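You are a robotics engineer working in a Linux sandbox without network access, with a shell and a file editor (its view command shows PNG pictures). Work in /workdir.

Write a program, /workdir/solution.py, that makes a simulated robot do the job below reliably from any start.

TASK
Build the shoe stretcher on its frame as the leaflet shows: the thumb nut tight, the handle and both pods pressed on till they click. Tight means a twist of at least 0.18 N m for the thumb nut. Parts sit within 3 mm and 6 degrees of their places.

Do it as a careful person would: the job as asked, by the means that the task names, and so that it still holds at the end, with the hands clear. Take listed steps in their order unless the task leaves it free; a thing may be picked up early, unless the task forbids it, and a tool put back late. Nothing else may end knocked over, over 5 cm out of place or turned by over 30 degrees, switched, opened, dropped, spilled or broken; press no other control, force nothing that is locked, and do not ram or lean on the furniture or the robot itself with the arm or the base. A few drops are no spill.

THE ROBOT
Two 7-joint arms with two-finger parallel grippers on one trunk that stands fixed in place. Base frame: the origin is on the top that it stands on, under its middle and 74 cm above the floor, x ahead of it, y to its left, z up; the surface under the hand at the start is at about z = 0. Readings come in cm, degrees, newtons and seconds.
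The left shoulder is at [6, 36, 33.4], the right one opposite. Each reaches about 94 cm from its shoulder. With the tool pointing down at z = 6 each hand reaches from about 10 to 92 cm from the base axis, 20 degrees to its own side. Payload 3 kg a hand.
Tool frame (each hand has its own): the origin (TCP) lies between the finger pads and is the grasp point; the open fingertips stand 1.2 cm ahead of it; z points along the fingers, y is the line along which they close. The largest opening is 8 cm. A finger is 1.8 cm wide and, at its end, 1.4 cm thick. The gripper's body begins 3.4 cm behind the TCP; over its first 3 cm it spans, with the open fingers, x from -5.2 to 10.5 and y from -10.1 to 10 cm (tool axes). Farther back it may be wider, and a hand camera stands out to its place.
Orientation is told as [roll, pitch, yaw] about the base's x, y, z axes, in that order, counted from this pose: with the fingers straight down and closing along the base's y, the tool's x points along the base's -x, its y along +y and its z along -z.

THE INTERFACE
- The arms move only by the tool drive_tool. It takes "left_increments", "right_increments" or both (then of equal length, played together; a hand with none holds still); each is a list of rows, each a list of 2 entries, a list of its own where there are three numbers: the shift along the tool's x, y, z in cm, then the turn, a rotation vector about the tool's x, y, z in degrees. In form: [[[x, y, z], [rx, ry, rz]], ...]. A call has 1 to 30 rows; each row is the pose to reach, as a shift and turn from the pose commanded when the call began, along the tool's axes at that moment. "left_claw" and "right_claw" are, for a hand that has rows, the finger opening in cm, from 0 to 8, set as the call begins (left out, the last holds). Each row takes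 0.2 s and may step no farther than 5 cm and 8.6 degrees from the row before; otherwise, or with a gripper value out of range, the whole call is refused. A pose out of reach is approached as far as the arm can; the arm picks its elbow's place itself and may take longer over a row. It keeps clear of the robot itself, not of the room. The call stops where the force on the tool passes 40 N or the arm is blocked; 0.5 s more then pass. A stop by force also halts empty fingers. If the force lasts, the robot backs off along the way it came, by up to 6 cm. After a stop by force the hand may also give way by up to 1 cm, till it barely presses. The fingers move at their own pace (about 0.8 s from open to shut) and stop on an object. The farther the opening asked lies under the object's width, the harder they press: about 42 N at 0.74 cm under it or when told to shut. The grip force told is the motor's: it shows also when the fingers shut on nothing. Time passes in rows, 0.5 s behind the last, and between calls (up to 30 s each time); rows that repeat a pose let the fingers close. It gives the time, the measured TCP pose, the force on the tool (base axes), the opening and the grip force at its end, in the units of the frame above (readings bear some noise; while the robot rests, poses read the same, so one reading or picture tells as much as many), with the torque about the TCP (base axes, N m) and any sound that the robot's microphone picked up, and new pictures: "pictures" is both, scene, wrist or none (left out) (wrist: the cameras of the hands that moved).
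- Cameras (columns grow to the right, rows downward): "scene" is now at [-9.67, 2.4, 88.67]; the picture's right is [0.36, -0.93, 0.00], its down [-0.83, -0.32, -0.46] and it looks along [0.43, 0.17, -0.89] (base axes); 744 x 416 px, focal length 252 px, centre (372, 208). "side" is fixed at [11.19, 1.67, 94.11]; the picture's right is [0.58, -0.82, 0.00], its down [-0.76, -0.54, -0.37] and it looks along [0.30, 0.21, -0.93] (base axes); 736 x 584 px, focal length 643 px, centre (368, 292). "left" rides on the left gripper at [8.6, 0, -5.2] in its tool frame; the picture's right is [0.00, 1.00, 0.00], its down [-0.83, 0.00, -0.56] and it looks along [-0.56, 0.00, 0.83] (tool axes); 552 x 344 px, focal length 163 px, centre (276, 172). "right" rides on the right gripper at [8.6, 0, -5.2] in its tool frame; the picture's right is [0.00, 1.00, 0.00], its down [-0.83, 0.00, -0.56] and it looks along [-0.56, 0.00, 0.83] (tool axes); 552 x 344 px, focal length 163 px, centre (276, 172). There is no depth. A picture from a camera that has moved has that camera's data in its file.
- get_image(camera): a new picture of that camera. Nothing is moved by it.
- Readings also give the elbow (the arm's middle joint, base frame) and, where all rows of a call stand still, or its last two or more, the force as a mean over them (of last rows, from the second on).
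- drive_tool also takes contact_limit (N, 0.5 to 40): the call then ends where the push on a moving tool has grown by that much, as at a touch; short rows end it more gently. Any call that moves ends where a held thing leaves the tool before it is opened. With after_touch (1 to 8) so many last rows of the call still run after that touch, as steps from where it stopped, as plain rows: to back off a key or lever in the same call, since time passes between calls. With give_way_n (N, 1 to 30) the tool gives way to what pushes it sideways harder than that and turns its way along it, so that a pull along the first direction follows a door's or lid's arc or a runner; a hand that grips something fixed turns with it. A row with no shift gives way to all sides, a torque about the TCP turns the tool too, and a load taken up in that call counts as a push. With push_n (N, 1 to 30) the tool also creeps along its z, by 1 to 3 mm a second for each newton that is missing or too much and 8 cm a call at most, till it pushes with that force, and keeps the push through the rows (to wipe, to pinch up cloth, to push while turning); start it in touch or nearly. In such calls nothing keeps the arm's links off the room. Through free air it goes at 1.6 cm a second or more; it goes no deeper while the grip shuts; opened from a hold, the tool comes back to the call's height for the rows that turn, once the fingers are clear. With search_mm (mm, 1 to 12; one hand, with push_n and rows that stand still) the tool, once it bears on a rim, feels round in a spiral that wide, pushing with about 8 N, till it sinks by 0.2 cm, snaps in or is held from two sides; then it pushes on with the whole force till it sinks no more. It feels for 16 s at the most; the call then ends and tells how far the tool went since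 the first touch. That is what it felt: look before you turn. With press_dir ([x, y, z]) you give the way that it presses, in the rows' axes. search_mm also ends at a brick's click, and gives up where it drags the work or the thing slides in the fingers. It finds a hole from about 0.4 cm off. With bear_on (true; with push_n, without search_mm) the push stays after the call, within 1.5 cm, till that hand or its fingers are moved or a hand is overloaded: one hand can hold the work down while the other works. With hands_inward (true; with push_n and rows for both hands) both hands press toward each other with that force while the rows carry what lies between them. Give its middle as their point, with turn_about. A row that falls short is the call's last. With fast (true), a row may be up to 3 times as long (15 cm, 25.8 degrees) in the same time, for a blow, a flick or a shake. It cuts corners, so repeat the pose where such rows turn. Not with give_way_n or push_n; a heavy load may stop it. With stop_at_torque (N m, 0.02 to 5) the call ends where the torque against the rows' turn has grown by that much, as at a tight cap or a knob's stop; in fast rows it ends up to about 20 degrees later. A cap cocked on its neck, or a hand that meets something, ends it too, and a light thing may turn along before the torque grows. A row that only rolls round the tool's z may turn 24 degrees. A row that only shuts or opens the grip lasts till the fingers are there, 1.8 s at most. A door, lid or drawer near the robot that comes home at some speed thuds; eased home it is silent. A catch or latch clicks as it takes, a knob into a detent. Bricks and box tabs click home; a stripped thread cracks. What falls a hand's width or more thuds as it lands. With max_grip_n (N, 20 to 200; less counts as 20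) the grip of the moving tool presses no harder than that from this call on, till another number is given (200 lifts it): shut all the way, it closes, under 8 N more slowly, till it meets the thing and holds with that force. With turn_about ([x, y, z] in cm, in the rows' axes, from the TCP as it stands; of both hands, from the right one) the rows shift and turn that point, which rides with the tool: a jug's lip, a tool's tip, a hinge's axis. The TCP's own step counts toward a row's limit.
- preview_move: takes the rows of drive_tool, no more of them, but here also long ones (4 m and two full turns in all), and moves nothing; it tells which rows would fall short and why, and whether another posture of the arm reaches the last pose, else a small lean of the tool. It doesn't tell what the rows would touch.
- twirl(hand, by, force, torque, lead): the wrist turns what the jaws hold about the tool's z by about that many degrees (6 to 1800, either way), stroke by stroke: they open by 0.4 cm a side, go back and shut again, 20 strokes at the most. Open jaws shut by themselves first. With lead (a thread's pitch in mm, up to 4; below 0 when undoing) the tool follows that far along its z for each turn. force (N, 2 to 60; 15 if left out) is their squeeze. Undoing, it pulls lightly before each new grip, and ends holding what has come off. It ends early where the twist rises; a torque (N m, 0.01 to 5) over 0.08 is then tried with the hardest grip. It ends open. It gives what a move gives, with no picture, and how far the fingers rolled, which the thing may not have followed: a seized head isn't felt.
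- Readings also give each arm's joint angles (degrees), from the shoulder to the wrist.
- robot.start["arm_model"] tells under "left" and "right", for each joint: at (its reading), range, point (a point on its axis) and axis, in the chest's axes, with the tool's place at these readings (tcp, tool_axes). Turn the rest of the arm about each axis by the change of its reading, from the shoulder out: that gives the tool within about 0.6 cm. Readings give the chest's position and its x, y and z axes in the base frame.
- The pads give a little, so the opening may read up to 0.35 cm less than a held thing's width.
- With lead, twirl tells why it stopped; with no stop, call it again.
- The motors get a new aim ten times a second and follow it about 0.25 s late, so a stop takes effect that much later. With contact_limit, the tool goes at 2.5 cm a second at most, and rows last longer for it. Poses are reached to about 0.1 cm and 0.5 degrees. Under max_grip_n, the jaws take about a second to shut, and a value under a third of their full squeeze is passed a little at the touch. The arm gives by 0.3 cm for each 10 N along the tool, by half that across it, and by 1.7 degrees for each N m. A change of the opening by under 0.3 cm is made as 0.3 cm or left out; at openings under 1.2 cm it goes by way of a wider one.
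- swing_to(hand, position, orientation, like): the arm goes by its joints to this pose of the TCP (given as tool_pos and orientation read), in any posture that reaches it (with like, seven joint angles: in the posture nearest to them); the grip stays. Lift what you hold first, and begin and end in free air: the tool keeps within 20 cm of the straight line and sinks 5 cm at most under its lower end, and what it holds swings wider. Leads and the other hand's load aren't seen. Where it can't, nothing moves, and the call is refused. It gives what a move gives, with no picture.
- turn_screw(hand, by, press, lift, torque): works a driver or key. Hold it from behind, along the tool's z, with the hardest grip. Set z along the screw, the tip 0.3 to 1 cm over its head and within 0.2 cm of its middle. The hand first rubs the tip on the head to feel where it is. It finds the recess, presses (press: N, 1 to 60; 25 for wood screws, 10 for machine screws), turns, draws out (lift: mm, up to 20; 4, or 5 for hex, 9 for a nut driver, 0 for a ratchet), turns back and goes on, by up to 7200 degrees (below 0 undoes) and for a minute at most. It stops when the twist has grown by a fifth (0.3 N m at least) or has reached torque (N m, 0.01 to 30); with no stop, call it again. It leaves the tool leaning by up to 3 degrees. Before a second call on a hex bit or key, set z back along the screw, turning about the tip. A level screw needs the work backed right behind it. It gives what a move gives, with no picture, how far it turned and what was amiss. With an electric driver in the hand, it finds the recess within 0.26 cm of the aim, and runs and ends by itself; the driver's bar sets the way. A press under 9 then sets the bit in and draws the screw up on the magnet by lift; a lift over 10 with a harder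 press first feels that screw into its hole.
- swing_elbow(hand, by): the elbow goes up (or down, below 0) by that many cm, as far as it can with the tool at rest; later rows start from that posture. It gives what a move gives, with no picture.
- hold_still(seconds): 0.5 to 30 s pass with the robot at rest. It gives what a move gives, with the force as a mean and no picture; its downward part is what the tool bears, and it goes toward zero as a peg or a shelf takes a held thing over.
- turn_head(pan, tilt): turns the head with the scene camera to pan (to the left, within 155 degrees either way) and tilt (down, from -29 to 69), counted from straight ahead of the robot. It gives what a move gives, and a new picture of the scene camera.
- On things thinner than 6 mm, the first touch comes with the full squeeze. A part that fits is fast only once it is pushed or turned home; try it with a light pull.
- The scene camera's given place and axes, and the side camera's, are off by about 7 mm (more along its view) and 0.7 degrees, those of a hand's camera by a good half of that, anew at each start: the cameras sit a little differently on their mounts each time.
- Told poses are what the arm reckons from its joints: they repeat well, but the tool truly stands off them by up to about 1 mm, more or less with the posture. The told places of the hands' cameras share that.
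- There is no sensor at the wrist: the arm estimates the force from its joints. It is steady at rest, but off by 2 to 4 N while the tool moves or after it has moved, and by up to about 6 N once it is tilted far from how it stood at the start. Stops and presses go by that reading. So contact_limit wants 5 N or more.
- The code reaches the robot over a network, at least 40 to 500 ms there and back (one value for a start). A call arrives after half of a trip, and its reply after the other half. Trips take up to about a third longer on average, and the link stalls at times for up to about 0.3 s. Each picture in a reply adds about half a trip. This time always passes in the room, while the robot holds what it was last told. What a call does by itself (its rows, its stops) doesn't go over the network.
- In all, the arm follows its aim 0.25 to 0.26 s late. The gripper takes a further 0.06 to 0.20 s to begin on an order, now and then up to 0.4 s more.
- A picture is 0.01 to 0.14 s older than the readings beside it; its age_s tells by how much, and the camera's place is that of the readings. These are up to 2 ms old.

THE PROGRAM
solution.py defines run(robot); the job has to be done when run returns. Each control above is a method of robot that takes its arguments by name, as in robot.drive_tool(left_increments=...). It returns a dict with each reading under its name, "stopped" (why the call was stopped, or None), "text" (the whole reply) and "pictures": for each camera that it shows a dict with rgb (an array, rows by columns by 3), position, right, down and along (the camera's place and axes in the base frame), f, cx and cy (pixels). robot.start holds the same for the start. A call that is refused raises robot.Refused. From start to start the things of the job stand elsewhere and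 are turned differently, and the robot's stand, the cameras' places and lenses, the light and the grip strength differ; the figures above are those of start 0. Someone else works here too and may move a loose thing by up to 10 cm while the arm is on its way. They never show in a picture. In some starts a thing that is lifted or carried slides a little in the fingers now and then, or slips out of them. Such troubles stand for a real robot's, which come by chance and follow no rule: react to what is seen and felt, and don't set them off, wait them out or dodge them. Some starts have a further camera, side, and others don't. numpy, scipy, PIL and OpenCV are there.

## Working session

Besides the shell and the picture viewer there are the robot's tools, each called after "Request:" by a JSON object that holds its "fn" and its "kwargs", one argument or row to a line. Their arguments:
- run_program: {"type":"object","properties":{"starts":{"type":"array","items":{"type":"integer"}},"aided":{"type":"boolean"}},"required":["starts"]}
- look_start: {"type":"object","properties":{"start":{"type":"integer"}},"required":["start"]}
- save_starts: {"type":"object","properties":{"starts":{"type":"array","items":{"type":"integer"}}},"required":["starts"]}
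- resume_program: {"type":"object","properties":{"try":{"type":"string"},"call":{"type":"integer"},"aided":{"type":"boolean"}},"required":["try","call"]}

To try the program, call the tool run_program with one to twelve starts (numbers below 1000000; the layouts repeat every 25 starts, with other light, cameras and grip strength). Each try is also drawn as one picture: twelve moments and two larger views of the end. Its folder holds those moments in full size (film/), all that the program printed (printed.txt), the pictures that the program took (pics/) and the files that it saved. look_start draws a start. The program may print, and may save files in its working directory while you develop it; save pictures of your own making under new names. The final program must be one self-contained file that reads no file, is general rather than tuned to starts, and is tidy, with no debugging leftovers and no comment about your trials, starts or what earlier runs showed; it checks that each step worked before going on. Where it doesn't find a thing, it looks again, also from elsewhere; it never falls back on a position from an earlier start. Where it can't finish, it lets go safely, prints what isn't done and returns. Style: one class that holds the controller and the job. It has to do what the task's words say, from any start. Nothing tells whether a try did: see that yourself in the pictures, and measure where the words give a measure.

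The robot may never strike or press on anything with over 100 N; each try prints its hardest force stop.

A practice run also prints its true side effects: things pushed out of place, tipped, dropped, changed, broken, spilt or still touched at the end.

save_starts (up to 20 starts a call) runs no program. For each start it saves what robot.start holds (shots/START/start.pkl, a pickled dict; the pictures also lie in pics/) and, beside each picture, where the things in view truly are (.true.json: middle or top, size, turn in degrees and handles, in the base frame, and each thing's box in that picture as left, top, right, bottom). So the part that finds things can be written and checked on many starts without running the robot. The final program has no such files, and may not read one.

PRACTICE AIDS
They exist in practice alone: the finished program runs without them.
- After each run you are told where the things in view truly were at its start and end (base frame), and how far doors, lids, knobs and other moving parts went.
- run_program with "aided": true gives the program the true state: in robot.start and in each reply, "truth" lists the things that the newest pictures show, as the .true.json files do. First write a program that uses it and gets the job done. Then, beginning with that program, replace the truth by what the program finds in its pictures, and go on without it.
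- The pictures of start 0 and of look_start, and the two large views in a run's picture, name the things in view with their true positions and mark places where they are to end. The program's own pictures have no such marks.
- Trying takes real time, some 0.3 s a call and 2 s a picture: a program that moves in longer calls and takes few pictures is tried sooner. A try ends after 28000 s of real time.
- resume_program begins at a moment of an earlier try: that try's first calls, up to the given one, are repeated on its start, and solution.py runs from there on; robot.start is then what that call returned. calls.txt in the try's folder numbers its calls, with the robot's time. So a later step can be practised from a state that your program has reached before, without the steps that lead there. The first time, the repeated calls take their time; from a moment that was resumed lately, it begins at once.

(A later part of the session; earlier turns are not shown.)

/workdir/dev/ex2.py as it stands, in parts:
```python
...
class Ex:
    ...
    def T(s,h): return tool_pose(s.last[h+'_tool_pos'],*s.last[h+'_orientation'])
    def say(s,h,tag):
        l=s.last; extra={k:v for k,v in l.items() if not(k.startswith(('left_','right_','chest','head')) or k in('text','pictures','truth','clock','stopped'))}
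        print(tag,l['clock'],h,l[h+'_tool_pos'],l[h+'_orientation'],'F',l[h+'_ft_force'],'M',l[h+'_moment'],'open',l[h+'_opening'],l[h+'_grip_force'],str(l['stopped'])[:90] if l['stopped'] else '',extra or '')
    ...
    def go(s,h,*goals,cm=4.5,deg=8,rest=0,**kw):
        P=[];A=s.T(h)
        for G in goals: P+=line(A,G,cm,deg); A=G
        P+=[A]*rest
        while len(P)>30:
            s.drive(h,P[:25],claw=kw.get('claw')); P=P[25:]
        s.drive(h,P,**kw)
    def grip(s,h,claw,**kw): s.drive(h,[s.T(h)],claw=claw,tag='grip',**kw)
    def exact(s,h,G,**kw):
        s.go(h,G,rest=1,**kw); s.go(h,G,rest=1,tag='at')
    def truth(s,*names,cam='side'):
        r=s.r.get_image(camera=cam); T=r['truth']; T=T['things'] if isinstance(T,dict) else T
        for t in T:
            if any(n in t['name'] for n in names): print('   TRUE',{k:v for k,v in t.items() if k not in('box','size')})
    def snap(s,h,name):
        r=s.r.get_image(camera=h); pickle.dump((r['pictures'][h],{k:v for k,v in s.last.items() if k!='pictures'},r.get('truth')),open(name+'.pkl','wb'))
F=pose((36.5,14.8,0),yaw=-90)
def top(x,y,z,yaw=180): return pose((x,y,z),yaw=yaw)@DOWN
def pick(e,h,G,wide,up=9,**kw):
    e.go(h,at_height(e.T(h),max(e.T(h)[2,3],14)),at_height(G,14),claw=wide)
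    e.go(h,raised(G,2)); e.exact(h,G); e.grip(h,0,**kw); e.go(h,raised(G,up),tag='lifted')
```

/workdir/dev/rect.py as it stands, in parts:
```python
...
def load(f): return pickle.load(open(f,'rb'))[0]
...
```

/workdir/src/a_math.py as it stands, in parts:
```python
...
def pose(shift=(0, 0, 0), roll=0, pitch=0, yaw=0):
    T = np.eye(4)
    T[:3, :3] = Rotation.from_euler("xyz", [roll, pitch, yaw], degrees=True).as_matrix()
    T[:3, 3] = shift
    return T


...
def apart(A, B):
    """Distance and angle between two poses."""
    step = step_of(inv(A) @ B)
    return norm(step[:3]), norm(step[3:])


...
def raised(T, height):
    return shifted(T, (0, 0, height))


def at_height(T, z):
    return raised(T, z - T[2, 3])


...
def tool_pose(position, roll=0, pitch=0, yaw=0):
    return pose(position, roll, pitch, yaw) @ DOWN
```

Request:
{"fn": "run_program", "kwargs": {
  "starts": [0],
  "aided": true
}}

```text
start 0: the program ran to its end; ended at 51 s after 42 calls; force stops 2, the hardest at 41 N; side effects: none; picture: runs/009_start0/film.png
truly, at the start (base frame, cm): left toe half middle [47.7, 0.0, 2.2], turned -60.0 degrees; right toe half middle [25.0, -5.7, 2.2], turned -121.0 degrees; heel block middle [48.6, 41.9, 2.2], turned -63.0 degrees; cone spindle middle [25.7, 26.8, 2.6], turned 77.0 degrees; knurled wheel middle [48.7, 32.0, 3.4], turned 92.0 degrees; yoke plate middle [48.9, 25.6, 1.8], turned -88.0 degrees; thumb nut middle [42.0, 12.6, 0.7], turned -20.0 degrees; stretcher handle middle [28.7, 40.2, 2.6], turned 77.0 degrees; white bunion pod middle [42.1, 32.7, 0.8], turned -110.0 degrees; blue bunion pod middle [34.9, 31.9, 0.8], turned 176.0 degrees; leaflet middle [64.6, 17.0, 13.3], turned -90.0 degrees;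 green strap middle [43.5, 61.5, 0.4]; green strap end middle [53.3, 61.6, 0.6], turned -90.0 degrees; green strap end middle [33.7, 61.6, 0.6], turned -90.0 degrees; stretcher frame middle [36.5, 14.8, 4.0], turned -90.0 degrees; fittings board middle [49.0, 22.0, 1.0], turned -88.0 degrees
truly, at the end (base frame, cm): left toe half middle [45.5, 9.0, 1.3], turned -58.0 degrees; right toe half middle [23.1, -0.2, 2.2], turned -127.0 degrees; heel block middle [48.6, 41.9, 2.2], turned -63.0 degrees; cone spindle middle [25.7, 26.8, 2.6], turned 77.0 degrees; knurled wheel middle [48.7, 32.0, 3.4], turned 3.0 degrees; yoke plate middle [48.9, 25.6, 1.8], turned -88.0 degrees; thumb nut middle [42.3, 12.4, 1.0], turned -32.0 degrees; stretcher handle middle [28.7, 40.2, 2.6], turned 77.0 degrees; white bunion pod middle [42.1, 32.7, 0.8], turned -110.0 degrees; blue bunion pod middle [34.9, 31.9, 0.8], turned 176.0 degrees; pale lift middle [36.4, -18.0, 0.4], turned -95.0 degrees; rubber top piece middle [45.0, -18.0, 0.4], turned -80.0 degrees; wooden caul middle [46.2, -38.0, 1.8], turned -90.0 degrees; wing nut middle [52.3, -20.1, 1.2], turned -90.0 degrees; oxblood lift middle [25.7, -25.8, 0.4], turned -80.0 degrees; dark lift middle [27.5, -17.9, 0.4], turned -83.0 degrees
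the tool passed its limit at 40 N (the readings are from after the stop); the commanded pose is now the measured one'}
at 30.8 right [28.93, -0.23, 5.57] [1.1, 0.0, 59.5] F [0.1, -0.2, 2.0] M [-0.08, 0.11, 0.22] open 4.48 0.1 stopped in row 2 (right hand): the force on the tool passed its limit at 41 N (the reading {"right joints allow a turn about the tool's z of": [170.0, -250.0], 'stops so far': '2, the hardest at 41 N', 'stopped in row 2 (right hand)': 'the force on the tool passed its limit at 41 N (the readings are from after the stop); the commanded pose is now the measured one'}
grip 32.2 right [28.95, -0.23, 5.58] [1.0, 0.0, 59.5] F [0.5, -0.8, 0.0] M [0.03, 0.13, 0.1] open 0.0 30.8  {"right joints allow a turn about the tool's z of": [170.0, -250.0], 'stops so far': '2, the hardest at 41 N'}
lifted 33.2 right [28.97, -0.18, 10.04] [-0.2, -0.2, 59.0] F [1.2, 0.3, -1.4] M [-0.09, 0.26, -0.05] open 0.0 30.8  {"right joints allow a turn about the tool's z of": [120.0, -250.0], 'stops so far': '2, the hardest at 41 N'}
   TRUE {'name': 'right toe half', 'centre': [23.1, -0.2, 2.2], 'yaw': -127.0, 'tilt': 0, 'foot_top_z': [0.0, 4.4]}
at 38.3 right [34.83, 15.11, 10.84] [0.3, 0.2, 89.9] F [1.9, -0.5, 0.7] M [0.04, 0.24, 0.02] open 0.0 30.8  {"right joints allow a turn about the tool's z of": [180.0, -220.0], 'stops so far': '2, the hardest at 41 N'}
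   TRUE {'name': 'right toe half', 'centre': [23.1, -0.2, 2.2], 'yaw': -127.0, 'tilt': 0, 'foot_top_z': [0.0, 4.4]}
   TRUE {'name': 'stretcher frame', 'centre': [36.5, 14.7, 4.0], 'yaw': -90.0, 'tilt': 0, 'foot_top_z': [1.0, 6.9]}
down 43.0 right [34.75, 15.25, 5.09] [-0.2, 0.0, 89.9] F [0.5, -0.2, 1.9] M [0.0, 0.1, 0.02] open 0.0 30.9  {"right joints allow a turn about the tool's z of": [180.0, -220.0], 'stops so far': '2, the hardest at 41 N'}
   TRUE {'name': 'right toe half', 'centre': [23.1, -0.2, 2.2], 'yaw': -127.0, 'tilt': 0, 'foot_top_z': [0.0, 4.4]}
grip 45.3 right [34.75, 15.25, 5.1] [-0.2, 0.0, 89.9] F [0.7, -0.4, 2.0] M [0.05, 0.15, 0.05] open 0.41 0.1  {"right joints allow a turn about the tool's z of": [180.0, -220.0], 'stops so far': '2, the hardest at 41 N'}
up 47.5 right [34.75, 15.05, 11.38] [-0.2, 0.0, 89.9] F [-0.2, -0.7, -0.6] M [0.05, 0.02, 0.03] open 0.41 0.0  {"right joints allow a turn about the tool's z of": [180.0, -210.0], 'stops so far': '2, the hardest at 41 N'}
   TRUE {'name': 'right toe half', 'centre': [23.1, -0.2, 2.2], 'yaw': -127.0, 'tilt': 0, 'foot_top_z': [0.0, 4.4]}
```

```bash
cd /workdir && cut -c1-260 runs/009_start0/printed.txt | head -24
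```

```text
at 10.1 right [43.82, 5.5, 3.96] [0.0, 0.2, 120.0] F [1.7, -0.5, 0.5] M [0.01, 0.1, 0.18] open 4.51 0.0  {"right joints allow a turn about the tool's z of": [230.0, -170.0]}
grip 11.5 right [43.83, 5.52, 4.01] [-0.2, 0.3, 120.1] F [2.6, 0.5, 2.1] M [-0.01, 0.09, 0.15] open 1.84 42.0  {"right joints allow a turn about the tool's z of": [230.0, -170.0]}
lifted 12.9 right [43.81, 5.45, 9.98] [0.0, 0.1, 120.0] F [1.2, 0.6, -1.1] M [-0.04, 0.29, 0.07] open 1.81 41.8  {"right joints allow a turn about the tool's z of": [230.0, -170.0]}
   TRUE {'name': 'left toe half', 'centre': [47.6, -0.2, 7.8], 'yaw': -60.0, 'tilt': 4, 'foot_top_z': [5.1, 10.5]}
at 18.1 right [38.19, 15.16, 10.82] [0.2, -0.2, 89.9] F [0.8, 0.9, 1.4] M [-0.18, 0.13, 0.16] open 1.81 42.6  {"right joints allow a turn about the tool's z of": [180.0, -210.0]}
   TRUE {'name': 'left toe half', 'centre': [38.6, 8.4, 9.0], 'yaw': -90.0, 'tilt': 3, 'foot_top_z': [6.7, 11.4]}
   TRUE {'name': 'stretcher frame', 'centre': [36.5, 14.8, 4.0], 'yaw': -90.0, 'tilt': 0, 'foot_top_z': [1.0, 6.9]}
down 20.8 right [38.26, 15.22, 10.0] [0.1, -0.2, 89.8] F [0.4, 0.4, 1.2] M [-0.14, 0.21, 0.06] open 1.78 41.2 stopped in row 5 (right hand): the force on the tool changed by as much as was asked; the  {"right joints allow a turn about the tool's z of": [180.0,
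   TRUE {'name': 'left toe half', 'centre': [38.8, 8.4, 9.9], 'yaw': -88.0, 'tilt': 18, 'foot_top_z': [5.6, 14.3]}
grip 23.1 right [38.2, 15.16, 10.0] [0.1, -0.2, 89.8] F [0.4, -0.5, 0.1] M [-0.06, 0.18, 0.11] open 2.27 0.0  {"right joints allow a turn about the tool's z of": [180.0, -210.0]}
up 24.4 right [38.23, 15.13, 11.44] [0.1, 0.1, 90.2] F [0.2, -0.9, -0.3] M [0.01, 0.08, 0.0] open 2.27 0.0  {"right joints allow a turn about the tool's z of": [180.0, -210.0]}
   TRUE {'name': 'left toe half', 'centre': [45.5, 9.0, 1.3], 'yaw': -58.0, 'tilt': 132, 'foot_top_z': [-3.2, 5.7]}
 29.6 right [28.91, -0.26, 5.62] [0.2, 0.0, 59.1] F [1.1, -1.9, 2.4] M [0.23, 0.28, 0.07] open 4.48 0.0 stopped in row 2 (right hand): the force on the tool passed its limit at 40 N (the reading {"right joints allow a turn about the tool's z of": [170.0, -250.
at 30.8 right [28.93, -0.23, 5.57] [1.1, 0.0, 59.5] F [0.1, -0.2, 2.0] M [-0.08, 0.11, 0.22] open 4.48 0.1 stopped in row 2 (right hand): the force on the tool passed its limit at 41 N (the reading {"right joints allow a turn about the tool's z of": [170.0, -2
grip 32.2 right [28.95, -0.23, 5.58] [1.0, 0.0, 59.5] F [0.5, -0.8, 0.0] M [0.03, 0.13, 0.1] open 0.0 30.8  {"right joints allow a turn about the tool's z of": [170.0, -250.0], 'stops so far': '2, the hardest at 41 N'}
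lifted 33.2 right [28.97, -0.18, 10.04] [-0.2, -0.2, 59.0] F [1.2, 0.3, -1.4] M [-0.09, 0.26, -0.05] open 0.0 30.8  {"right joints allow a turn about the tool's z of": [120.0, -250.0], 'stops so far': '2, the hardest at 41 N'}
   TRUE {'name': 'right toe half', 'centre': [23.1, -0.2, 2.2], 'yaw': -127.0, 'tilt': 0, 'foot_top_z': [0.0, 4.4]}
at 38.3 right [34.83, 15.11, 10.84] [0.3, 0.2, 89.9] F [1.9, -0.5, 0.7] M [0.04, 0.24, 0.02] open 0.0 30.8  {"right joints allow a turn about the tool's z of": [180.0, -220.0], 'stops so far': '2, the hardest at 41 N'}
   TRUE {'name': 'right toe half', 'centre': [23.1, -0.2, 2.2], 'yaw': -127.0, 'tilt': 0, 'foot_top_z': [0.0, 4.4]}
   TRUE {'name': 'stretcher frame', 'centre': [36.5, 14.7, 4.0], 'yaw': -90.0, 'tilt': 0, 'foot_top_z': [1.0, 6.9]}
down 43.0 right [34.75, 15.25, 5.09] [-0.2, 0.0, 89.9] F [0.5, -0.2, 1.9] M [0.0, 0.1, 0.02] open 0.0 30.9  {"right joints allow a turn about the tool's z of": [180.0, -220.0], 'stops so far': '2, the hardest at 41 N'}
   TRUE {'name': 'right toe half', 'centre': [23.1, -0.2, 2.2], 'yaw': -127.0, 'tilt': 0, 'foot_top_z': [0.0, 4.4]}
grip 45.3 right [34.75, 15.25, 5.1] [-0.2, 0.0, 89.9] F [0.7, -0.4, 2.0] M [0.05, 0.15, 0.05] open 0.41 0.1  {"right joints allow a turn about the tool's z of": [180.0, -220.0], 'stops so far': '2, the hardest at 41 N'}
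up 47.5 right [34.75, 15.05, 11.38] [-0.2, 0.0, 89.9] F [-0.2, -0.7, -0.6] M [0.05, 0.02, 0.03] open 0.41 0.0  {"right joints allow a turn about the tool's z of": [180.0, -210.0], 'stops so far': '2, the hardest at 41 N'}
```

View /workdir/runs/009_start0/film.png

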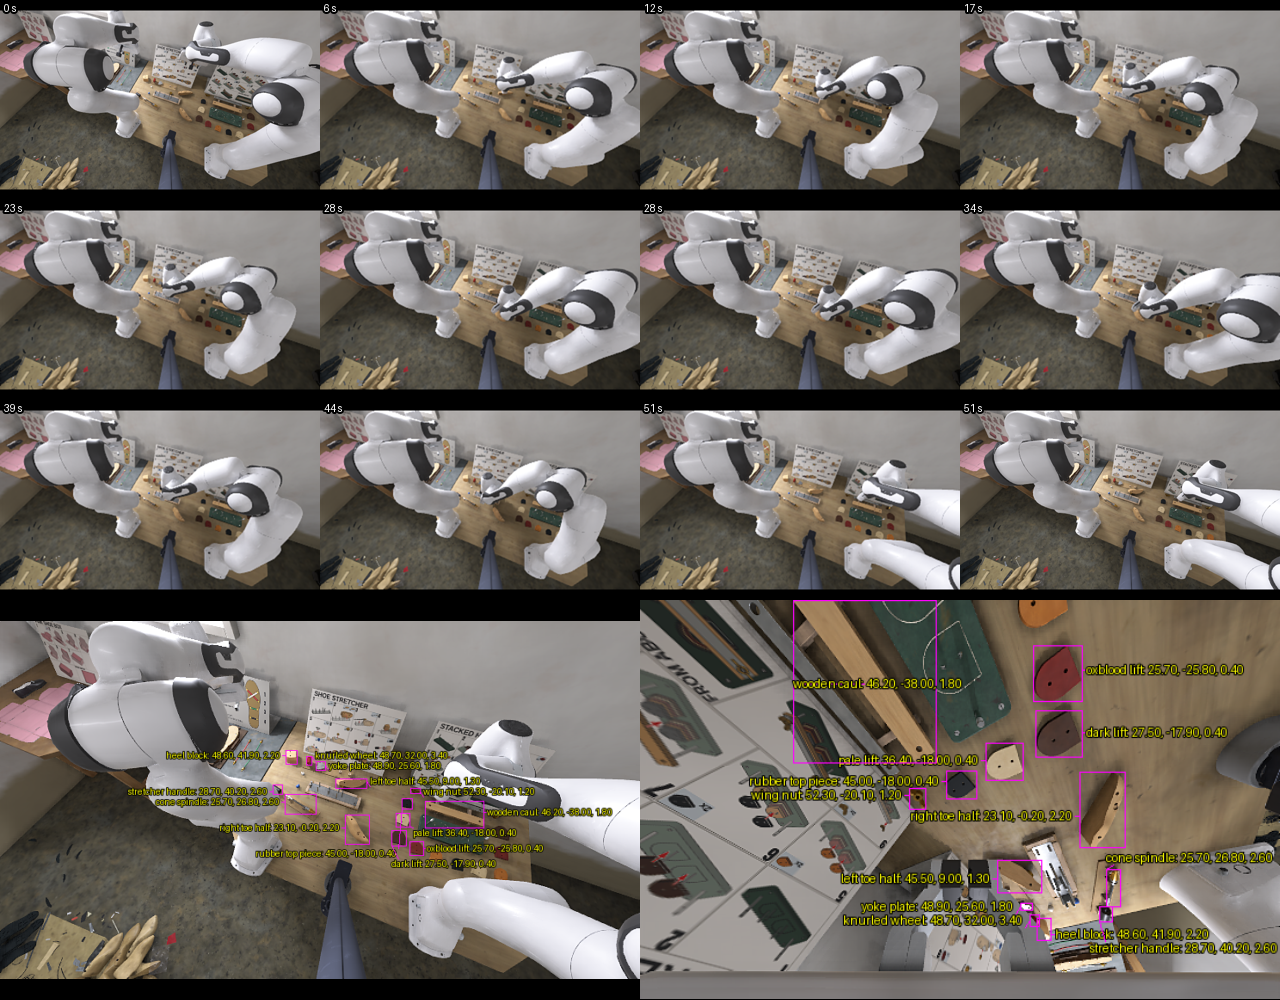

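```bash
cd /workdir && python - <<'E'
s=open('dev/ex2.py').read()
s=s.replace("or k in('text','pictures','truth','clock','stopped'))}","or k in('text','pictures','truth','clock','stopped','stops so far') or 'joints allow' in k or k.startswith('stopped in'))}")
s=s.replace("""            if any(n in t['name'] for n in names): print('   TRUE',{k:v for k,v in t.items() if k not in('box','size')})
""","""            if any(n in t['name'] for n in names): print('   TRUE',*[v for k,v in t.items() if k not in('box','size')]); out.append(t)
        return out[0] if out else None
""").replace("        for t in T:\n","        out=[]\n        for t in T:\n")
s=s[:s.index('def pick')]+'''def flat(t,dz=0): return pose(t['centre'],yaw=t['yaw'])@pose((0,0,-dz))
def pick(e,h,name,Pof,g,wide,up=9,**kw):
    P=Pof(e.truth(name) or START[name])
    for k in range(3):
        G=P@g
        e.go(h,at_height(e.T(h),max(e.T(h)[2,3],14)),at_height(G,14),claw=wide) if k==0 else e.go(h,at_height(G,10))
        e.go(h,at_height(G,9))
        P2=Pof(e.truth(name,cam=h)); d=apart(P,P2)[0]; P=P2
        if d<.3: break
    G=P@g
    e.go(h,raised(G,2)); e.exact(h,G); e.grip(h,0,**kw); e.go(h,raised(G,up),tag='lifted')
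START={n:dict(centre=c,yaw=y,tilt=0) for n,c,y in [('left toe',(47.7,0,2.2),-60),('right toe',(25,-5.7,2.2),-121),('spindle',(25.7,26.8,2.6),77),('heel',(48.6,41.9,2.2),-63),('yoke',(48.9,25.6,1.8),-88),('thumb',(42,12.6,.7),0),('wheel',(48.7,32,3.4),92),('handle',(28.7,40.2,2.6),77),('white',(42.1,32.7,.8),-110),('blue',(34.9,31.9,.8),176)]}
'''
open('dev/ex2.py','w').write(s)
E
cat > /tmp/job.py <<'E'
def run(robot):
    e=Ex(robot)
    e.go('left',tool_pose((40,62,32),yaw=30))
    for side,name,g in ((1,'left toe',top(-6.3,1.3,3.0)),(-1,'right toe',top(-6.7,-1.3,3.2))):
        h='right'
        Pof=lambda t:pose(t['centre'],yaw=t['yaw'],pitch=t['tilt'])@pose((0,-1.9*side,-2.2))
        pick(e,h,name,Pof,g,4.5,up=7)
        e.snap(h,'held'+name[0]); e.truth(name,cam=h)
        W=F@pose((6.36,.42*side,1.4))
        e.go(h,raised(W@g,7)); e.exact(h,raised(W@g,5.6)); e.snap(h,'over'+name[0])
        Q=W@inv(Pof(e.truth(name,cam=h)))@e.T(h)
        e.exact(h,raised(Q,5.4)); e.truth(name,cam=h)
        e.go(h,raised(Q,-.3),cm=.4,contact_limit=8,tag='down'); e.truth(name,cam=h); print('short by',e.T(h)[2,3]-Q[2,3])
        e.snap(h,'down'+name[0])
        e.grip(h,e.last[h+'_opening']+.6); e.truth(name,cam=h); e.go(h,raised(Q,6),cm=1,tag='up'); e.truth(name,cam=h); e.snap(h,'done'+name[0])
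    e.go('right',tool_pose((40,-25,25),yaw=60))
E
cat src/a_math.py dev/ex2.py /tmp/job.py > solution.py
```

```text
(no output)
```

Request:
{"fn": "run_program", "kwargs": {
  "starts": [0],
  "aided": true
}}

```text
start 0: the program ran to its end; ended at 64 s after 56 calls; force stops 0; side effects: none; picture: runs/010_start0/film.png
truly, at the start (base frame, cm): left toe half middle [47.7, 0.0, 2.2], turned -60.0 degrees; right toe half middle [25.0, -5.7, 2.2], turned -121.0 degrees; heel block middle [48.6, 41.9, 2.2], turned -63.0 degrees; cone spindle middle [25.7, 26.8, 2.6], turned 77.0 degrees; knurled wheel middle [48.7, 32.0, 3.4], turned 92.0 degrees; yoke plate middle [48.9, 25.6, 1.8], turned -88.0 degrees; thumb nut middle [42.0, 12.6, 0.7], turned -20.0 degrees; stretcher handle middle [28.7, 40.2, 2.6], turned 77.0 degrees; white bunion pod middle [42.1, 32.7, 0.8], turned -110.0 degrees; blue bunion pod middle [34.9, 31.9, 0.8], turned 176.0 degrees; leaflet middle [64.6, 17.0, 13.3], turned -90.0 degrees; green strap middle [43.5, 61.5, 0.4]; green strap end middle [53.3, 61.6, 0.6], turned -90.0 degrees; green strap end middle [33.7, 61.6, 0.6], turned -90.0 degrees; stretcher frame middle [36.5, 14.8, 4.0], turned -90.0 degrees; fittings board middle [49.0, 22.0, 1.0], turned -88.0 degrees
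truly, at the end (base frame, cm): left toe half middle [38.9, 8.4, 3.6], turned -91.0 degrees; right toe half middle [34.3, 8.5, 3.6], turned -90.0 degrees; heel block middle [48.6, 41.9, 2.2], turned -63.0 degrees; cone spindle middle [25.7, 26.8, 2.6], turned 77.0 degrees; knurled wheel middle [48.7, 32.0, 3.4], turned 92.0 degrees; yoke plate middle [48.9, 25.6, 1.8], turned -88.0 degrees; thumb nut middle [42.0, 12.6, 0.7], turned -20.0 degrees; stretcher handle middle [28.7, 40.2, 2.6], turned 77.0 degrees; white bunion pod middle [42.1, 32.7, 0.8], turned -110.0 degrees; blue bunion pod middle [34.9, 31.9, 0.8], turned 176.0 degrees; pale lift middle [36.4, -18.0, 0.4], turned -95.0 degrees; rubber top piece middle [45.0, -18.0, 0.4], turned -80.0 degrees; wooden caul middle [46.2, -38.0, 1.8], turned -90.0 degrees; wing nut middle [52.3, -20.1, 1.2], turned -90.0 degrees; oxblood lift middle [25.7, -25.8, 0.4], turned -80.0 degrees; dark lift middle [27.5, -17.9, 0.4], turned -83.0 degrees
5.09, 9.94] [0.0, 0.1, 120.2] F [1.5, -1.2, -1.5] M [0.14, 0.31, 0.14] open 2.16 41.7  
   TRUE left toe half [47.7, -0.2, 9.2] -59.0 0 [7.0, 11.4]
at 19.4 right [38.21, 14.72, 9.97] [0.3, -0.1, 90.1] F [0.9, 0.3, -1.4] M [-0.11, 0.14, 0.21] open 2.16 42.0  
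   TRUE left toe half [38.7, 8.3, 9.2] -89.0 1 [7.0, 11.4]
at 22.7 right [38.47, 14.86, 9.65] [0.4, 0.9, 89.1] F [-0.4, -3.0, 0.1] M [0.32, -0.01, 0.11] open 2.16 42.2  
   TRUE left toe half [38.8, 8.4, 9.0] -90.0 1 [6.6, 11.3]
down 27.0 right [38.47, 14.9, 4.35] [0.3, 0.9, 89.0] F [-2.6, -2.1, 6.3] M [-0.07, -0.08, 0.25] open 2.16 42.1  
   TRUE left toe half [38.8, 8.4, 3.6] -90.0 1 [1.3, 5.9]
short by 0.09229390652492597
grip 29.8 right [38.47, 14.9, 4.35] [0.4, 0.9, 89.1] F [0.6, 1.0, 0.4] M [-0.07, 0.04, 0.28] open 2.75 0.0  
   TRUE left toe half [38.8, 8.4, 3.6] -90.0 0 [1.4, 5.8]
up 32.2 right [38.4, 14.84, 9.88] [0.4, 0.9, 89.1] F [0.5, -1.6, 1.1] M [0.0, 0.09, 0.06] open 2.75 0.0  
   TRUE left toe half [38.8, 8.4, 3.6] -90.0 0 [1.4, 5.8]
   TRUE right toe half [25.0, -5.7, 2.2] -121.0 0 [0.0, 4.4]
   TRUE right toe half [25.0, -5.7, 2.2] -121.0 0 [0.0, 4.4]
at 40.7 right [28.99, -0.28, 3.24] [0.3, -0.1, 58.7] F [1.3, -1.0, 1.1] M [0.11, 0.16, 0.03] open 4.46 0.1  
grip 42.1 right [28.98, -0.27, 3.26] [0.4, -0.1, 58.7] F [1.7, 0.0, 2.2] M [0.06, 0.24, 0.0] open 2.0 41.6  
lifted 43.3 right [28.89, -0.28, 10.17] [-0.3, -0.3, 59.3] F [0.3, 1.5, -0.2] M [-0.2, -0.02, -0.08] open 2.0 42.5  
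   TRUE right toe half [25.1, -5.8, 9.1] -121.0 2 [6.7, 11.4]
at 48.2 right [34.83, 15.13, 10.23] [0.1, 0.4, 89.9] F [1.9, -1.2, 0.7] M [-0.05, 0.21, 0.08] open 2.0 42.1  
   TRUE right toe half [34.4, 8.4, 9.2] -90.0 2 [6.9, 11.5]
at 51.5 right [34.58, 15.22, 9.78] [0.4, 2.4, 89.8] F [1.4, -0.4, -1.8] M [0.06, 0.08, 0.04] open 2.0 42.2  
   TRUE right toe half [34.1, 8.5, 8.9] -90.0 2 [6.4, 11.4]
down 55.8 right [34.61, 15.18, 4.81] [0.1, 2.2, 89.8] F [0.4, -0.8, 3.1] M [0.0, 0.13, 0.11] open 1.97 42.6 stopped in row 15 (right hand): the force on the tool changed by as much as was asked; the 
   TRUE right toe half [34.1, 8.4, 3.8] -90.0 2 [1.5, 6.0]
short by 0.4155010609781611
grip 57.9 right [34.5, 15.21, 4.8] [0.0, 2.2, 89.8] F [-1.3, -0.5, 2.8] M [-0.04, 0.15, 0.0] open 2.54 0.0  
   TRUE right toe half [34.3, 8.5, 3.6] -90.0 1 [1.4, 5.8]
up 60.4 right [34.73, 15.19, 10.39] [0.1, 2.1, 89.8] F [1.0, 0.6, 0.9] M [-0.15, 0.22, 0.16] open 2.59 0.0  
   TRUE right toe half [34.3, 8.5, 3.6] -90.0 0 [1.4, 5.8]
```

```bash
cd /workdir && tail -3 runs/010_start0/calls.txt | cut -c1-200; cat > /tmp/job.py <<'E'
def place(e,h,name,Pof,W,g,hover,release,extra=-.2):
    e.go(h,at_height(e.T(h),13),at_height(W@g,13)); e.exact(h,raised(W@g,hover+.3)); e.snap(h,'over_'+name)
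    Q=W@inv(Pof(e.truth(name,cam=h)))@e.T(h)
    e.exact(h,raised(Q,hover)); e.truth(name,cam=h)
    e.go(h,raised(Q,extra),cm=.3,contact_limit=8,tag='down'); e.truth(name,cam=h); print('short by',e.T(h)[2,3]-Q[2,3])
    e.snap(h,'down_'+name)
    if release:
        e.grip(h,e.last[h+'_opening']+release); e.go(h,at_height(Q,12),cm=1.5,tag='up'); e.truth(name,cam=h); e.snap(h,'done_'+name)
def run(robot):
    e=Ex(robot); h='left'
    lying=lambda t:pose(t['centre'],yaw=t['yaw']+180)
    g=top(1.3,0,.6)
    pick(e,h,'spindle',lying,g,2.5,up=6); place(e,h,'spindle',lying,F@pose((-6.32,0,3.8)),g,3.4,1.0)
    g=top(1.2,0,3.2); Pof=lambda t:flat(t,2.2)
    pick(e,h,'heel',Pof,g,7.5,up=8); place(e,h,'heel',Pof,F@pose((-7.33,0,1.4)),g,4.7,1.0)
    g=top(-1.2,0,.8); Pof=flat
    pick(e,h,'yoke',Pof,g,6,up=8); place(e,h,'yoke',Pof,F@pose((3.06,0,5.95)),g,1.6,.8)
    g=top(0,0,1.55); Pof=lambda t:pose(t['centre'],yaw=-90)@pose((0,0,-.7))
    pick(e,h,'thumb',Pof,g,3.6,up=9); place(e,h,'thumb',Pof,F@pose((4.12,0,6.1)),g,1.4,0)
E
cat src/a_math.py dev/ex2.py /tmp/job.py > solution.py
```

```text
54 60.7 s get_image
55 61.2 s get_image
56 64.1 s drive_tool
```

Request:
{"fn": "resume_program", "kwargs": {
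  "try": "010_start0",
  "call": 56,
  "aided": true
}}

```text
start 0: the program ran to its end; ended at 166 s after 92 calls; force stops 3, the hardest at 52 N; side effects: none; picture: runs/011_start0/film.png
truly, at the start (base frame, cm): left toe half middle [47.7, 0.0, 2.2], turned -60.0 degrees; right toe half middle [25.0, -5.7, 2.2], turned -121.0 degrees; heel block middle [48.6, 41.9, 2.2], turned -63.0 degrees; cone spindle middle [25.7, 26.8, 2.6], turned 77.0 degrees; knurled wheel middle [48.7, 32.0, 3.4], turned 92.0 degrees; yoke plate middle [48.9, 25.6, 1.8], turned -88.0 degrees; thumb nut middle [42.0, 12.6, 0.7], turned -20.0 degrees; stretcher handle middle [28.7, 40.2, 2.6], turned 77.0 degrees; white bunion pod middle [42.1, 32.7, 0.8], turned -110.0 degrees; blue bunion pod middle [34.9, 31.9, 0.8], turned 176.0 degrees; leaflet middle [64.6, 17.0, 13.3], turned -90.0 degrees; green strap middle [43.5, 61.5, 0.4]; green strap end middle [53.3, 61.6, 0.6], turned -90.0 degrees; green strap end middle [33.7, 61.6, 0.6], turned -90.0 degrees; stretcher frame middle [36.5, 14.8, 4.0], turned -90.0 degrees; fittings board middle [49.0, 22.0, 1.0], turned -88.0 degrees
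truly, at the end (base frame, cm): left toe half middle [38.7, 8.5, 3.6], turned -90.0 degrees; right toe half middle [34.2, 8.5, 3.6], turned -90.0 degrees; heel block middle [36.5, 22.1, 3.6], turned -90.0 degrees; cone spindle middle [25.7, 26.8, 2.6], turned 77.0 degrees; knurled wheel middle [48.7, 31.9, 3.4], turned 74.0 degrees; yoke plate middle [36.4, 11.7, 6.0], turned -89.0 degrees; thumb nut middle [42.0, 12.6, 0.7], turned -20.0 degrees; stretcher handle middle [28.7, 40.2, 2.6], turned 77.0 degrees; white bunion pod middle [42.1, 32.7, 0.8], turned -110.0 degrees; blue bunion pod middle [34.9, 31.9, 0.8], turned 176.0 degrees; stretcher frame middle [36.5, 14.8, 4.0], turned -90.0 degrees; pale lift middle [36.4, -18.0, 0.4], turned -95.0 degrees; rubber top piece middle [45.0, -18.0, 0.4], turned -80.0 degrees; spindle rest middle [26.5, 30.3, 1.2], turned -103.0 degrees; fittings board middle [49.0, 22.0, 1.0], turned -88.0 degrees; wooden caul middle [46.2, -38.0, 1.8], turned -90.0 degrees
0.34, 0.05] open 4.51 42.0  
lifted 130.1 left [48.86, 26.75, 10.54] [0.4, 0.1, 92.2] F [-0.8, 0.7, -2.0] M [0.04, -0.02, 0.02] open 4.51 41.2  
at 134.6 left [36.48, 12.97, 8.64] [0.3, 0.0, 89.9] F [-0.3, 0.8, -1.3] M [-0.07, 0.0, 0.04] open 4.51 41.8  
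   TRUE yoke plate [36.4, 11.8, 7.7] -90.0 1 [7.6, 7.9]
at 137.8 left [36.62, 12.94, 8.42] [0.3, 0.0, 89.9] F [-1.0, 0.8, -0.9] M [-0.11, -0.07, 0.05] open 4.51 41.7  
   TRUE yoke plate [36.5, 11.8, 7.5] -90.0 1 [7.3, 7.7]
down 140.9 left [36.62, 12.91, 6.88] [0.0, 0.0, 89.9] F [-0.8, 1.0, 0.6] M [0.05, 0.12, 0.22] open 4.51 41.8 stopped in row 6 (left hand): the force on the tool changed by as much as was asked; the c 
   TRUE yoke plate [36.5, 11.8, 6.0] -90.0 0 [5.8, 6.1]
short by -0.010000000000000675
grip 143.0 left [36.49, 12.87, 6.87] [0.5, 0.1, 89.9] F [-0.2, 0.9, 0.1] M [-0.09, 0.01, 0.1] open 5.32 0.1  
up 144.7 left [36.58, 12.91, 12.01] [0.0, 0.0, 89.9] F [-0.6, 0.3, -0.9] M [-0.01, 0.03, 0.01] open 5.32 0.0  
   TRUE yoke plate [36.5, 11.7, 6.0] -90.0 0 [5.8, 6.1]
   TRUE thumb nut [42.0, 12.6, 0.7] -20.0 0 [0.0, 1.4]
   TRUE thumb nut [42.0, 12.6, 0.7] -20.0 0 [0.0, 1.4]
 150.5 left [42.11, 12.46, 6.81] [0.5, -0.1, 89.9] F [0.8, 0.9, 0.1] M [-0.04, 0.21, 0.14] open 3.62 0.0 stopped in row 2 (left hand): the force on the tool passed its limit at 40 N (the readings 
 151.7 left [42.24, 12.42, 6.68] [1.1, -0.2, 89.9] F [0.8, 1.0, -1.1] M [0.0, 0.1, 0.09] open 3.62 0.0 stopped in row 2 (left hand): the force on the tool passed its limit at 40 N (the readings 
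at 152.8 left [42.39, 12.49, 6.54] [1.2, -0.5, 89.9] F [-0.1, 0.4, -1.2] M [-0.03, 0.04, 0.03] open 3.62 0.1 stopped in row 2 (left hand): the force on the tool passed its limit at 52 N (the readings 
grip 154.2 left [42.42, 12.39, 6.59] [1.0, -0.5, 89.9] F [-0.5, 0.6, -1.0] M [0.01, -0.13, 0.0] open 0.0 30.6  
lifted 155.2 left [41.92, 12.63, 10.56] [0.2, 0.2, 89.8] F [-0.4, 1.1, -0.9] M [-0.05, -0.06, 0.05] open 0.0 31.3  
at 159.2 left [36.53, 10.7, 9.32] [-0.3, 0.0, 90.4] F [0.2, 1.0, -0.5] M [0.04, 0.01, 0.25] open 0.0 31.1  
   TRUE thumb nut [42.0, 12.6, 0.7] -20.0 0 [0.0, 1.4]
at 162.9 left [31.01, 8.8, 16.83] [-0.3, 0.0, 90.4] F [-0.8, 0.1, -1.4] M [0.05, -0.08, 0.01] open 0.0 30.9  
   TRUE thumb nut [42.0, 12.6, 0.7] -20.0 0 [0.0, 1.4]
down 165.4 left [31.07, 8.72, 15.23] [-0.3, 0.0, 90.4] F [-0.5, 1.0, -0.5] M [-0.08, 0.05, 0.05] open 0.0 30.6  
   TRUE thumb nut [42.0, 12.6, 0.7] -20.0 0 [0.0, 1.4]
short by -0.1899999999999995
```

```bash
cd /workdir && cut -c1-200 runs/011_start0/printed.txt | head -40; python - <<'E'
import pickle,cv2,numpy as np
ims=[pickle.load(open(f'runs/011_start0/{n}.pkl','rb'))[0]['rgb'][::-1,::-1,::-1] for n in ['over_spindle','down_spindle','over_heel','done_heel','over_yoke','done_yoke']]
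ims=[cv2.resize(i,None,fx=1.4,fy=1.4,interpolation=cv2.INTER_CUBIC) for i in ims]
cv2.imwrite('pics/v1.png',np.vstack([np.hstack(ims[i:i+2]) for i in (0,2,4)]))
E
```

```text
   TRUE cone spindle [25.7, 26.8, 2.6] 77.0 90 [1.6, 3.7]
   TRUE cone spindle [25.7, 26.8, 2.6] 77.0 90 [1.6, 3.7]
   TRUE spindle rest [26.5, 30.3, 1.2] -103.0 0 [0.0, 2.4]
at 72.5 left [31.37, 40.44, 21.35] [0.1, 0.0, 57.8] F [0.2, 1.4, -0.1] M [-0.06, 0.18, 0.12] open 2.54 0.1  {'left hand out of reach, approached as far as the arm can': "row 1 (row 1: the arm would me
grip 73.9 left [31.37, 40.44, 21.35] [0.1, 0.0, 57.8] F [0.2, 1.3, -0.1] M [-0.05, 0.17, 0.13] open 0.0 28.6  
lifted 74.9 left [31.37, 40.44, 21.35] [0.1, 0.0, 57.8] F [0.2, 1.3, 0.0] M [-0.06, 0.17, 0.12] open 0.0 29.2  {'left hand out of reach, approached as far as the arm can': "row 1 (row 1: the arm would
at 77.9 left [31.44, 40.3, 21.16] [0.1, 0.0, 57.8] F [0.1, 0.8, -0.3] M [0.04, 0.08, 0.14] open 0.0 28.9  {'left hand out of reach, approached as far as the arm can': "row 1 (row 1: the arm would meet
   TRUE cone spindle [25.7, 26.8, 2.6] 77.0 90 [1.6, 3.7]
   TRUE spindle rest [26.5, 30.3, 1.2] -103.0 0 [0.0, 2.4]
at 81.6 left [39.06, 35.58, 25.81] [0.2, -0.1, 70.8] F [-0.6, 1.9, -0.6] M [-0.22, 0.06, 0.14] open 0.0 29.1  
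   TRUE cone spindle [25.7, 26.8, 2.6] 77.0 90 [1.6, 3.7]
   TRUE spindle rest [26.5, 30.3, 1.2] -103.0 0 [0.0, 2.4]
down 85.5 left [39.06, 35.52, 22.17] [0.2, -0.1, 70.8] F [0.5, 0.9, 1.2] M [0.0, 0.08, 0.06] open 0.0 29.0  
   TRUE cone spindle [25.7, 26.8, 2.6] 77.0 90 [1.6, 3.7]
   TRUE spindle rest [26.5, 30.3, 1.2] -103.0 0 [0.0, 2.4]
short by -0.18999999999999773
grip 87.6 left [39.06, 35.52, 22.17] [0.2, -0.1, 70.8] F [0.4, 0.9, 1.3] M [-0.01, 0.07, 0.06] open 1.0 0.0  
up 89.8 left [39.08, 35.61, 12.02] [0.2, -0.1, 70.8] F [-0.6, 0.7, 0.2] M [0.06, -0.06, 0.14] open 1.0 0.0  
   TRUE cone spindle [25.7, 26.8, 2.6] 77.0 90 [1.6, 3.7]
   TRUE spindle rest [26.5, 30.3, 1.2] -103.0 0 [0.0, 2.4]
   TRUE heel block [48.6, 41.9, 2.2] -63.0 0 [0.0, 4.4]
   TRUE knurled wheel [48.7, 32.0, 3.4] 92.0 90 [1.5, 5.3]
   TRUE heel block [48.6, 41.9, 2.2] -63.0 0 [0.0, 4.4]
   TRUE knurled wheel [48.7, 32.0, 3.4] 92.0 90 [1.5, 5.3]
at 98.7 left [49.12, 40.81, 3.25] [-0.1, 0.0, 116.7] F [-0.8, 1.2, -0.5] M [0.04, 0.04, 0.1] open 7.53 0.0  
grip 100.6 left [49.13, 40.79, 3.25] [0.0, 0.0, 116.7] F [-0.9, 1.0, -0.4] M [0.0, 0.02, 0.11] open 5.37 42.3  
lifted 101.8 left [49.11, 40.88, 11.2] [0.2, 0.2, 117.3] F [-0.9, 0.5, -1.8] M [0.08, 0.07, 0.12] open 5.37 41.8  
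at 106.5 left [36.56, 20.94, 9.55] [-0.1, 0.1, 89.9] F [0.1, 1.7, -0.9] M [-0.18, 0.05, 0.19] open 5.37 42.5  
   TRUE heel block [36.5, 22.2, 8.5] -90.0 0 [6.3, 10.7]
   TRUE knurled wheel [48.7, 32.0, 3.4] 92.0 90 [1.5, 5.3]
at 109.8 left [36.54, 20.96, 9.31] [-0.1, 0.1, 89.9] F [0.4, 1.2, -0.1] M [-0.1, 0.16, 0.03] open 5.37 41.8  
   TRUE heel block [36.5, 22.2, 8.3] -90.0 0 [6.1, 10.5]
   TRUE knurled wheel [48.7, 32.0, 3.4] 92.0 90 [1.5, 5.3]
down 114.7 left [36.59, 20.83, 4.63] [0.1, 0.0, 90.0] F [0.4, 0.4, -0.1] M [-0.08, -0.03, 0.17] open 5.37 41.6 stopped in row 17 (left hand): the force on the tool changed by as much as was asked; the
   TRUE heel block [36.5, 22.1, 3.6] -90.0 0 [1.4, 5.8]
   TRUE knurled wheel [48.7, 32.0, 3.4] 92.0 90 [1.5, 5.3]
short by -0.020000000000000462
grip 116.8 left [36.51, 20.79, 4.62] [0.1, 0.0, 90.0] F [-0.1, 0.9, -0.3] M [-0.01, -0.07, 0.12] open 6.37 0.1  
up 118.6 left [36.59, 20.92, 12.03] [0.0, 0.0, 90.0] F [-0.4, 1.2, -0.7] M [-0.02, -0.02, 0.05] open 6.37 0.0  
   TRUE heel block [36.5, 22.1, 3.6] -90.0 0 [1.4, 5.8]
```

View /workdir/pics/v1.png

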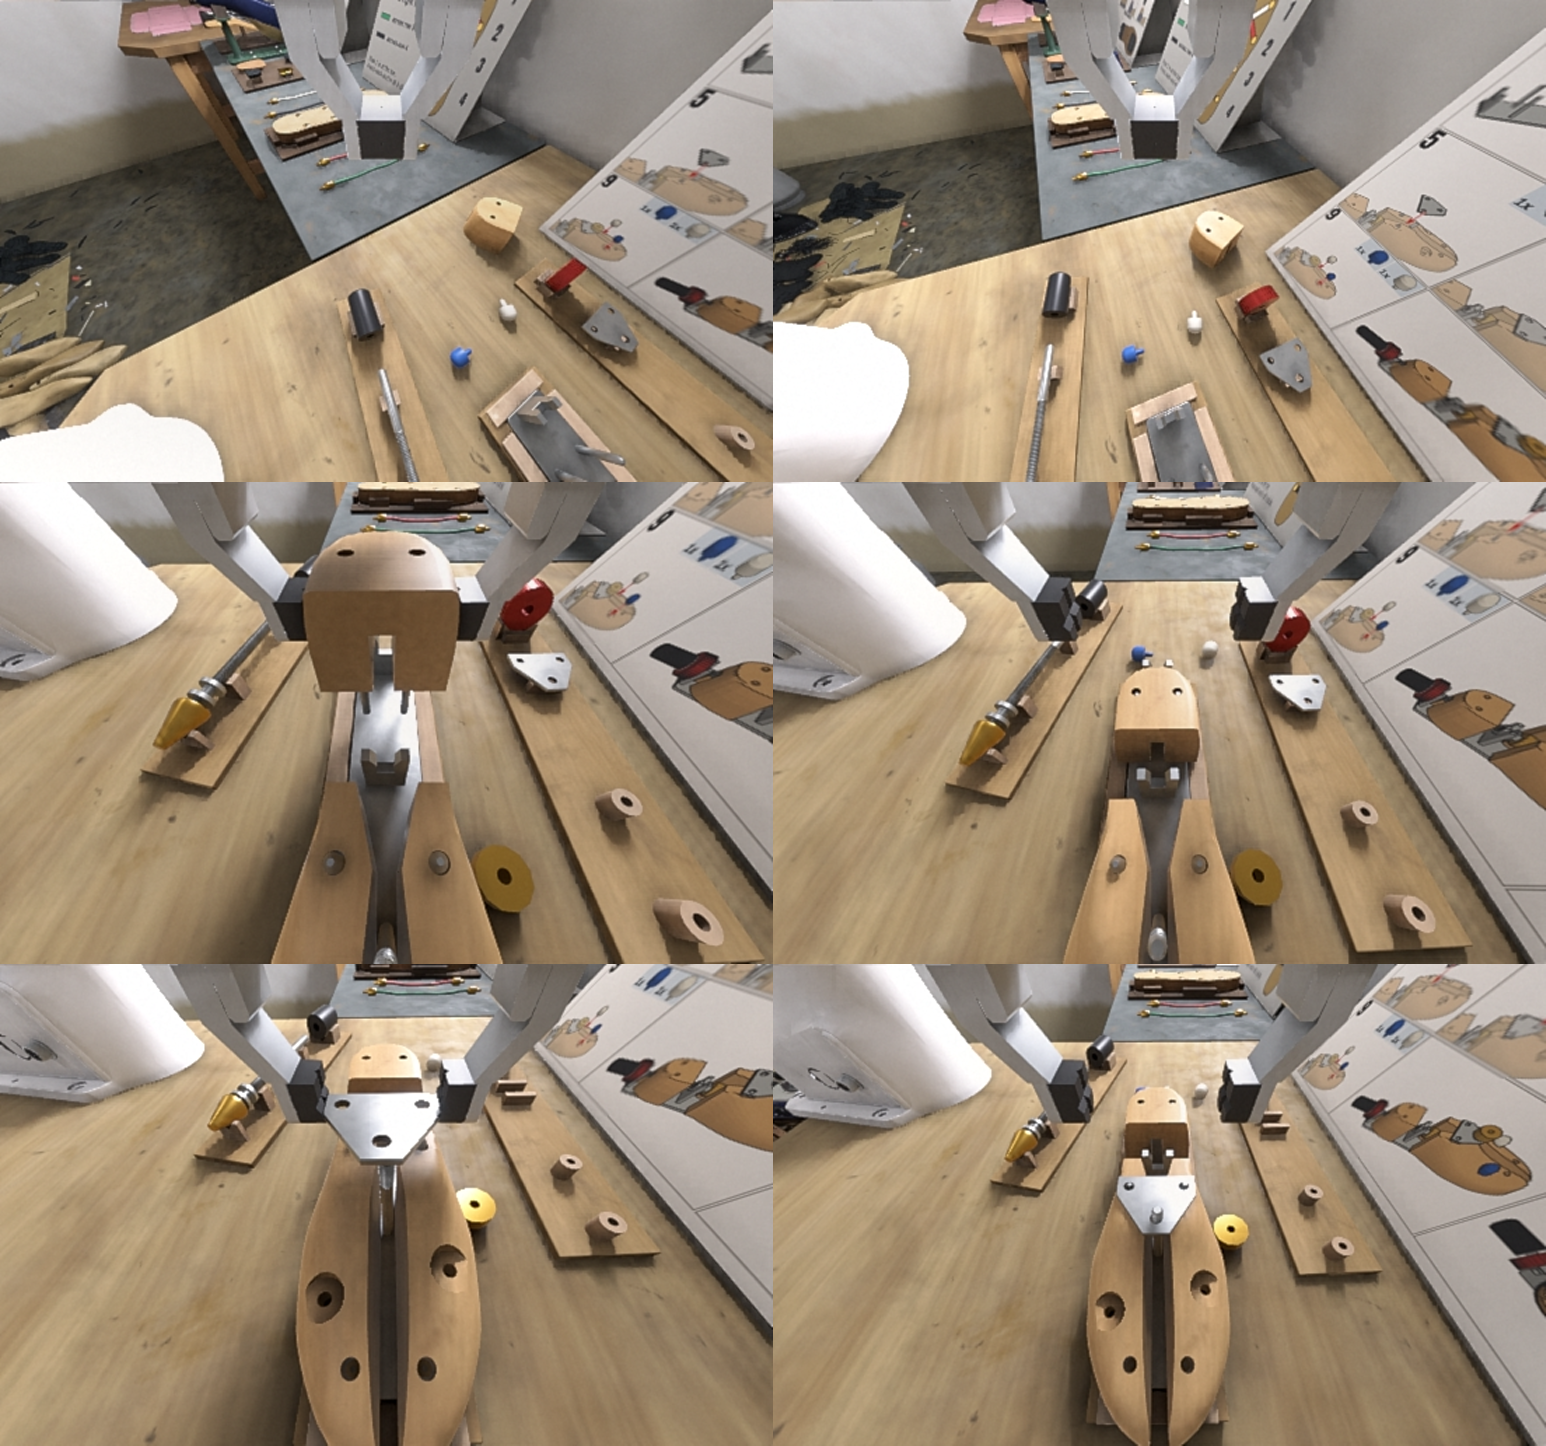

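```bash
cd /workdir && grep -m1 -o "'left hand out.*" runs/011_start0/printed.txt | cut -c1-700; python - <<'E'
s=open('dev/ex2.py').read()
s=s.replace("if any(n in t['name'] for n in names):","if any((' '+n) in ' '+t['name'] for n in names):")
s=s.replace("('spindle',","('cone',")
s+='''
def place(e,h,name,Pof,W,g,hover,release,extra=-.2):
    e.go(h,at_height(e.T(h),13),at_height(W@g,13)); e.exact(h,raised(W@g,hover+.3)); e.snap(h,'over_'+name)
    Q=W@inv(Pof(e.truth(name,cam=h)))@e.T(h)
    e.exact(h,raised(Q,hover))
    e.go(h,raised(Q,extra),cm=.3,contact_limit=8,tag='down'); e.truth(name,cam=h); print('short by',e.T(h)[2,3]-Q[2,3])
    e.snap(h,'down_'+name)
    if release:
        e.grip(h,e.last[h+'_opening']+release); e.go(h,at_height(Q,12),cm=1.5,tag='up'); e.truth(name,cam=h); e.snap(h,'done_'+name)
'''
open('dev/ex2.py','w').write(s)
E
cat > /tmp/job.py <<'E'
def run(robot):
    e=Ex(robot); h='right'
    e.go('left',tool_pose((30,75,32),yaw=60))
    nut=lambda t:pose(t['centre'],yaw=180)@pose((0,0,-.7))
    pick(e,h,'thumb',nut,top(0,0,1.55),3.6,up=6); G=tool_pose((44,-10,1.6)); e.go(h,raised(G,6),G); e.grip(h,3.6); e.go(h,raised(G,10))
    for side,name,g in ((1,'left toe',top(-6.3,1.3,3.0)),(-1,'right toe',top(-6.7,-1.3,3.2))):
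        Pof=lambda t:pose(t['centre'],yaw=t['yaw'],pitch=t['tilt'])@pose((0,-1.9*side,-2.2))
        pick(e,h,name,Pof,g,4.5,up=7); place(e,h,name,Pof,F@pose((6.36,.42*side,1.4)),g,5.4,.6)
    lying=lambda t:pose(t['centre'],yaw=t['yaw']+180)
    g=top(1.3,0,.6)
    pick(e,h,'cone',lying,g,2.5,up=6); place(e,h,'cone',lying,F@pose((-6.32,0,3.8)),g,3.4,1.0)
    e.go('right',tool_pose((40,-25,25),yaw=60)); h='left'
    e.go('left',tool_pose((45,50,22),yaw=90))
    g=top(1.2,0,3.2); Pof=lambda t:flat(t,2.2)
    pick(e,h,'heel',Pof,g,7.5,up=8); place(e,h,'heel',Pof,F@pose((-7.33,0,1.4)),g,4.7,1.0)
    g=top(-1.2,0,.8); Pof=flat
    pick(e,h,'yoke',Pof,g,6,up=8); place(e,h,'yoke',Pof,F@pose((3.06,0,5.95)),g,1.6,.8)
    e.go('left',tool_pose((45,50,22),yaw=90)); h='right'
    g=top(0,0,1.55); Pof=lambda t:pose(t['centre'],yaw=-90)@pose((0,0,-.7)); START['thumb']['centre']=(44,-10,.7)
    pick(e,h,'thumb',Pof,g,3.6,up=9); place(e,h,'thumb',Pof,F@pose((4.12,0,6.1)),g,1.4,0)
E
cat src/a_math.py dev/ex2.py /tmp/job.py > solution.py
```

```text
'left hand out of reach, approached as far as the arm can': "row 1 (row 1: the arm would meet the robot's body; short by 4.0 cm and 3.0 degrees)"}
```

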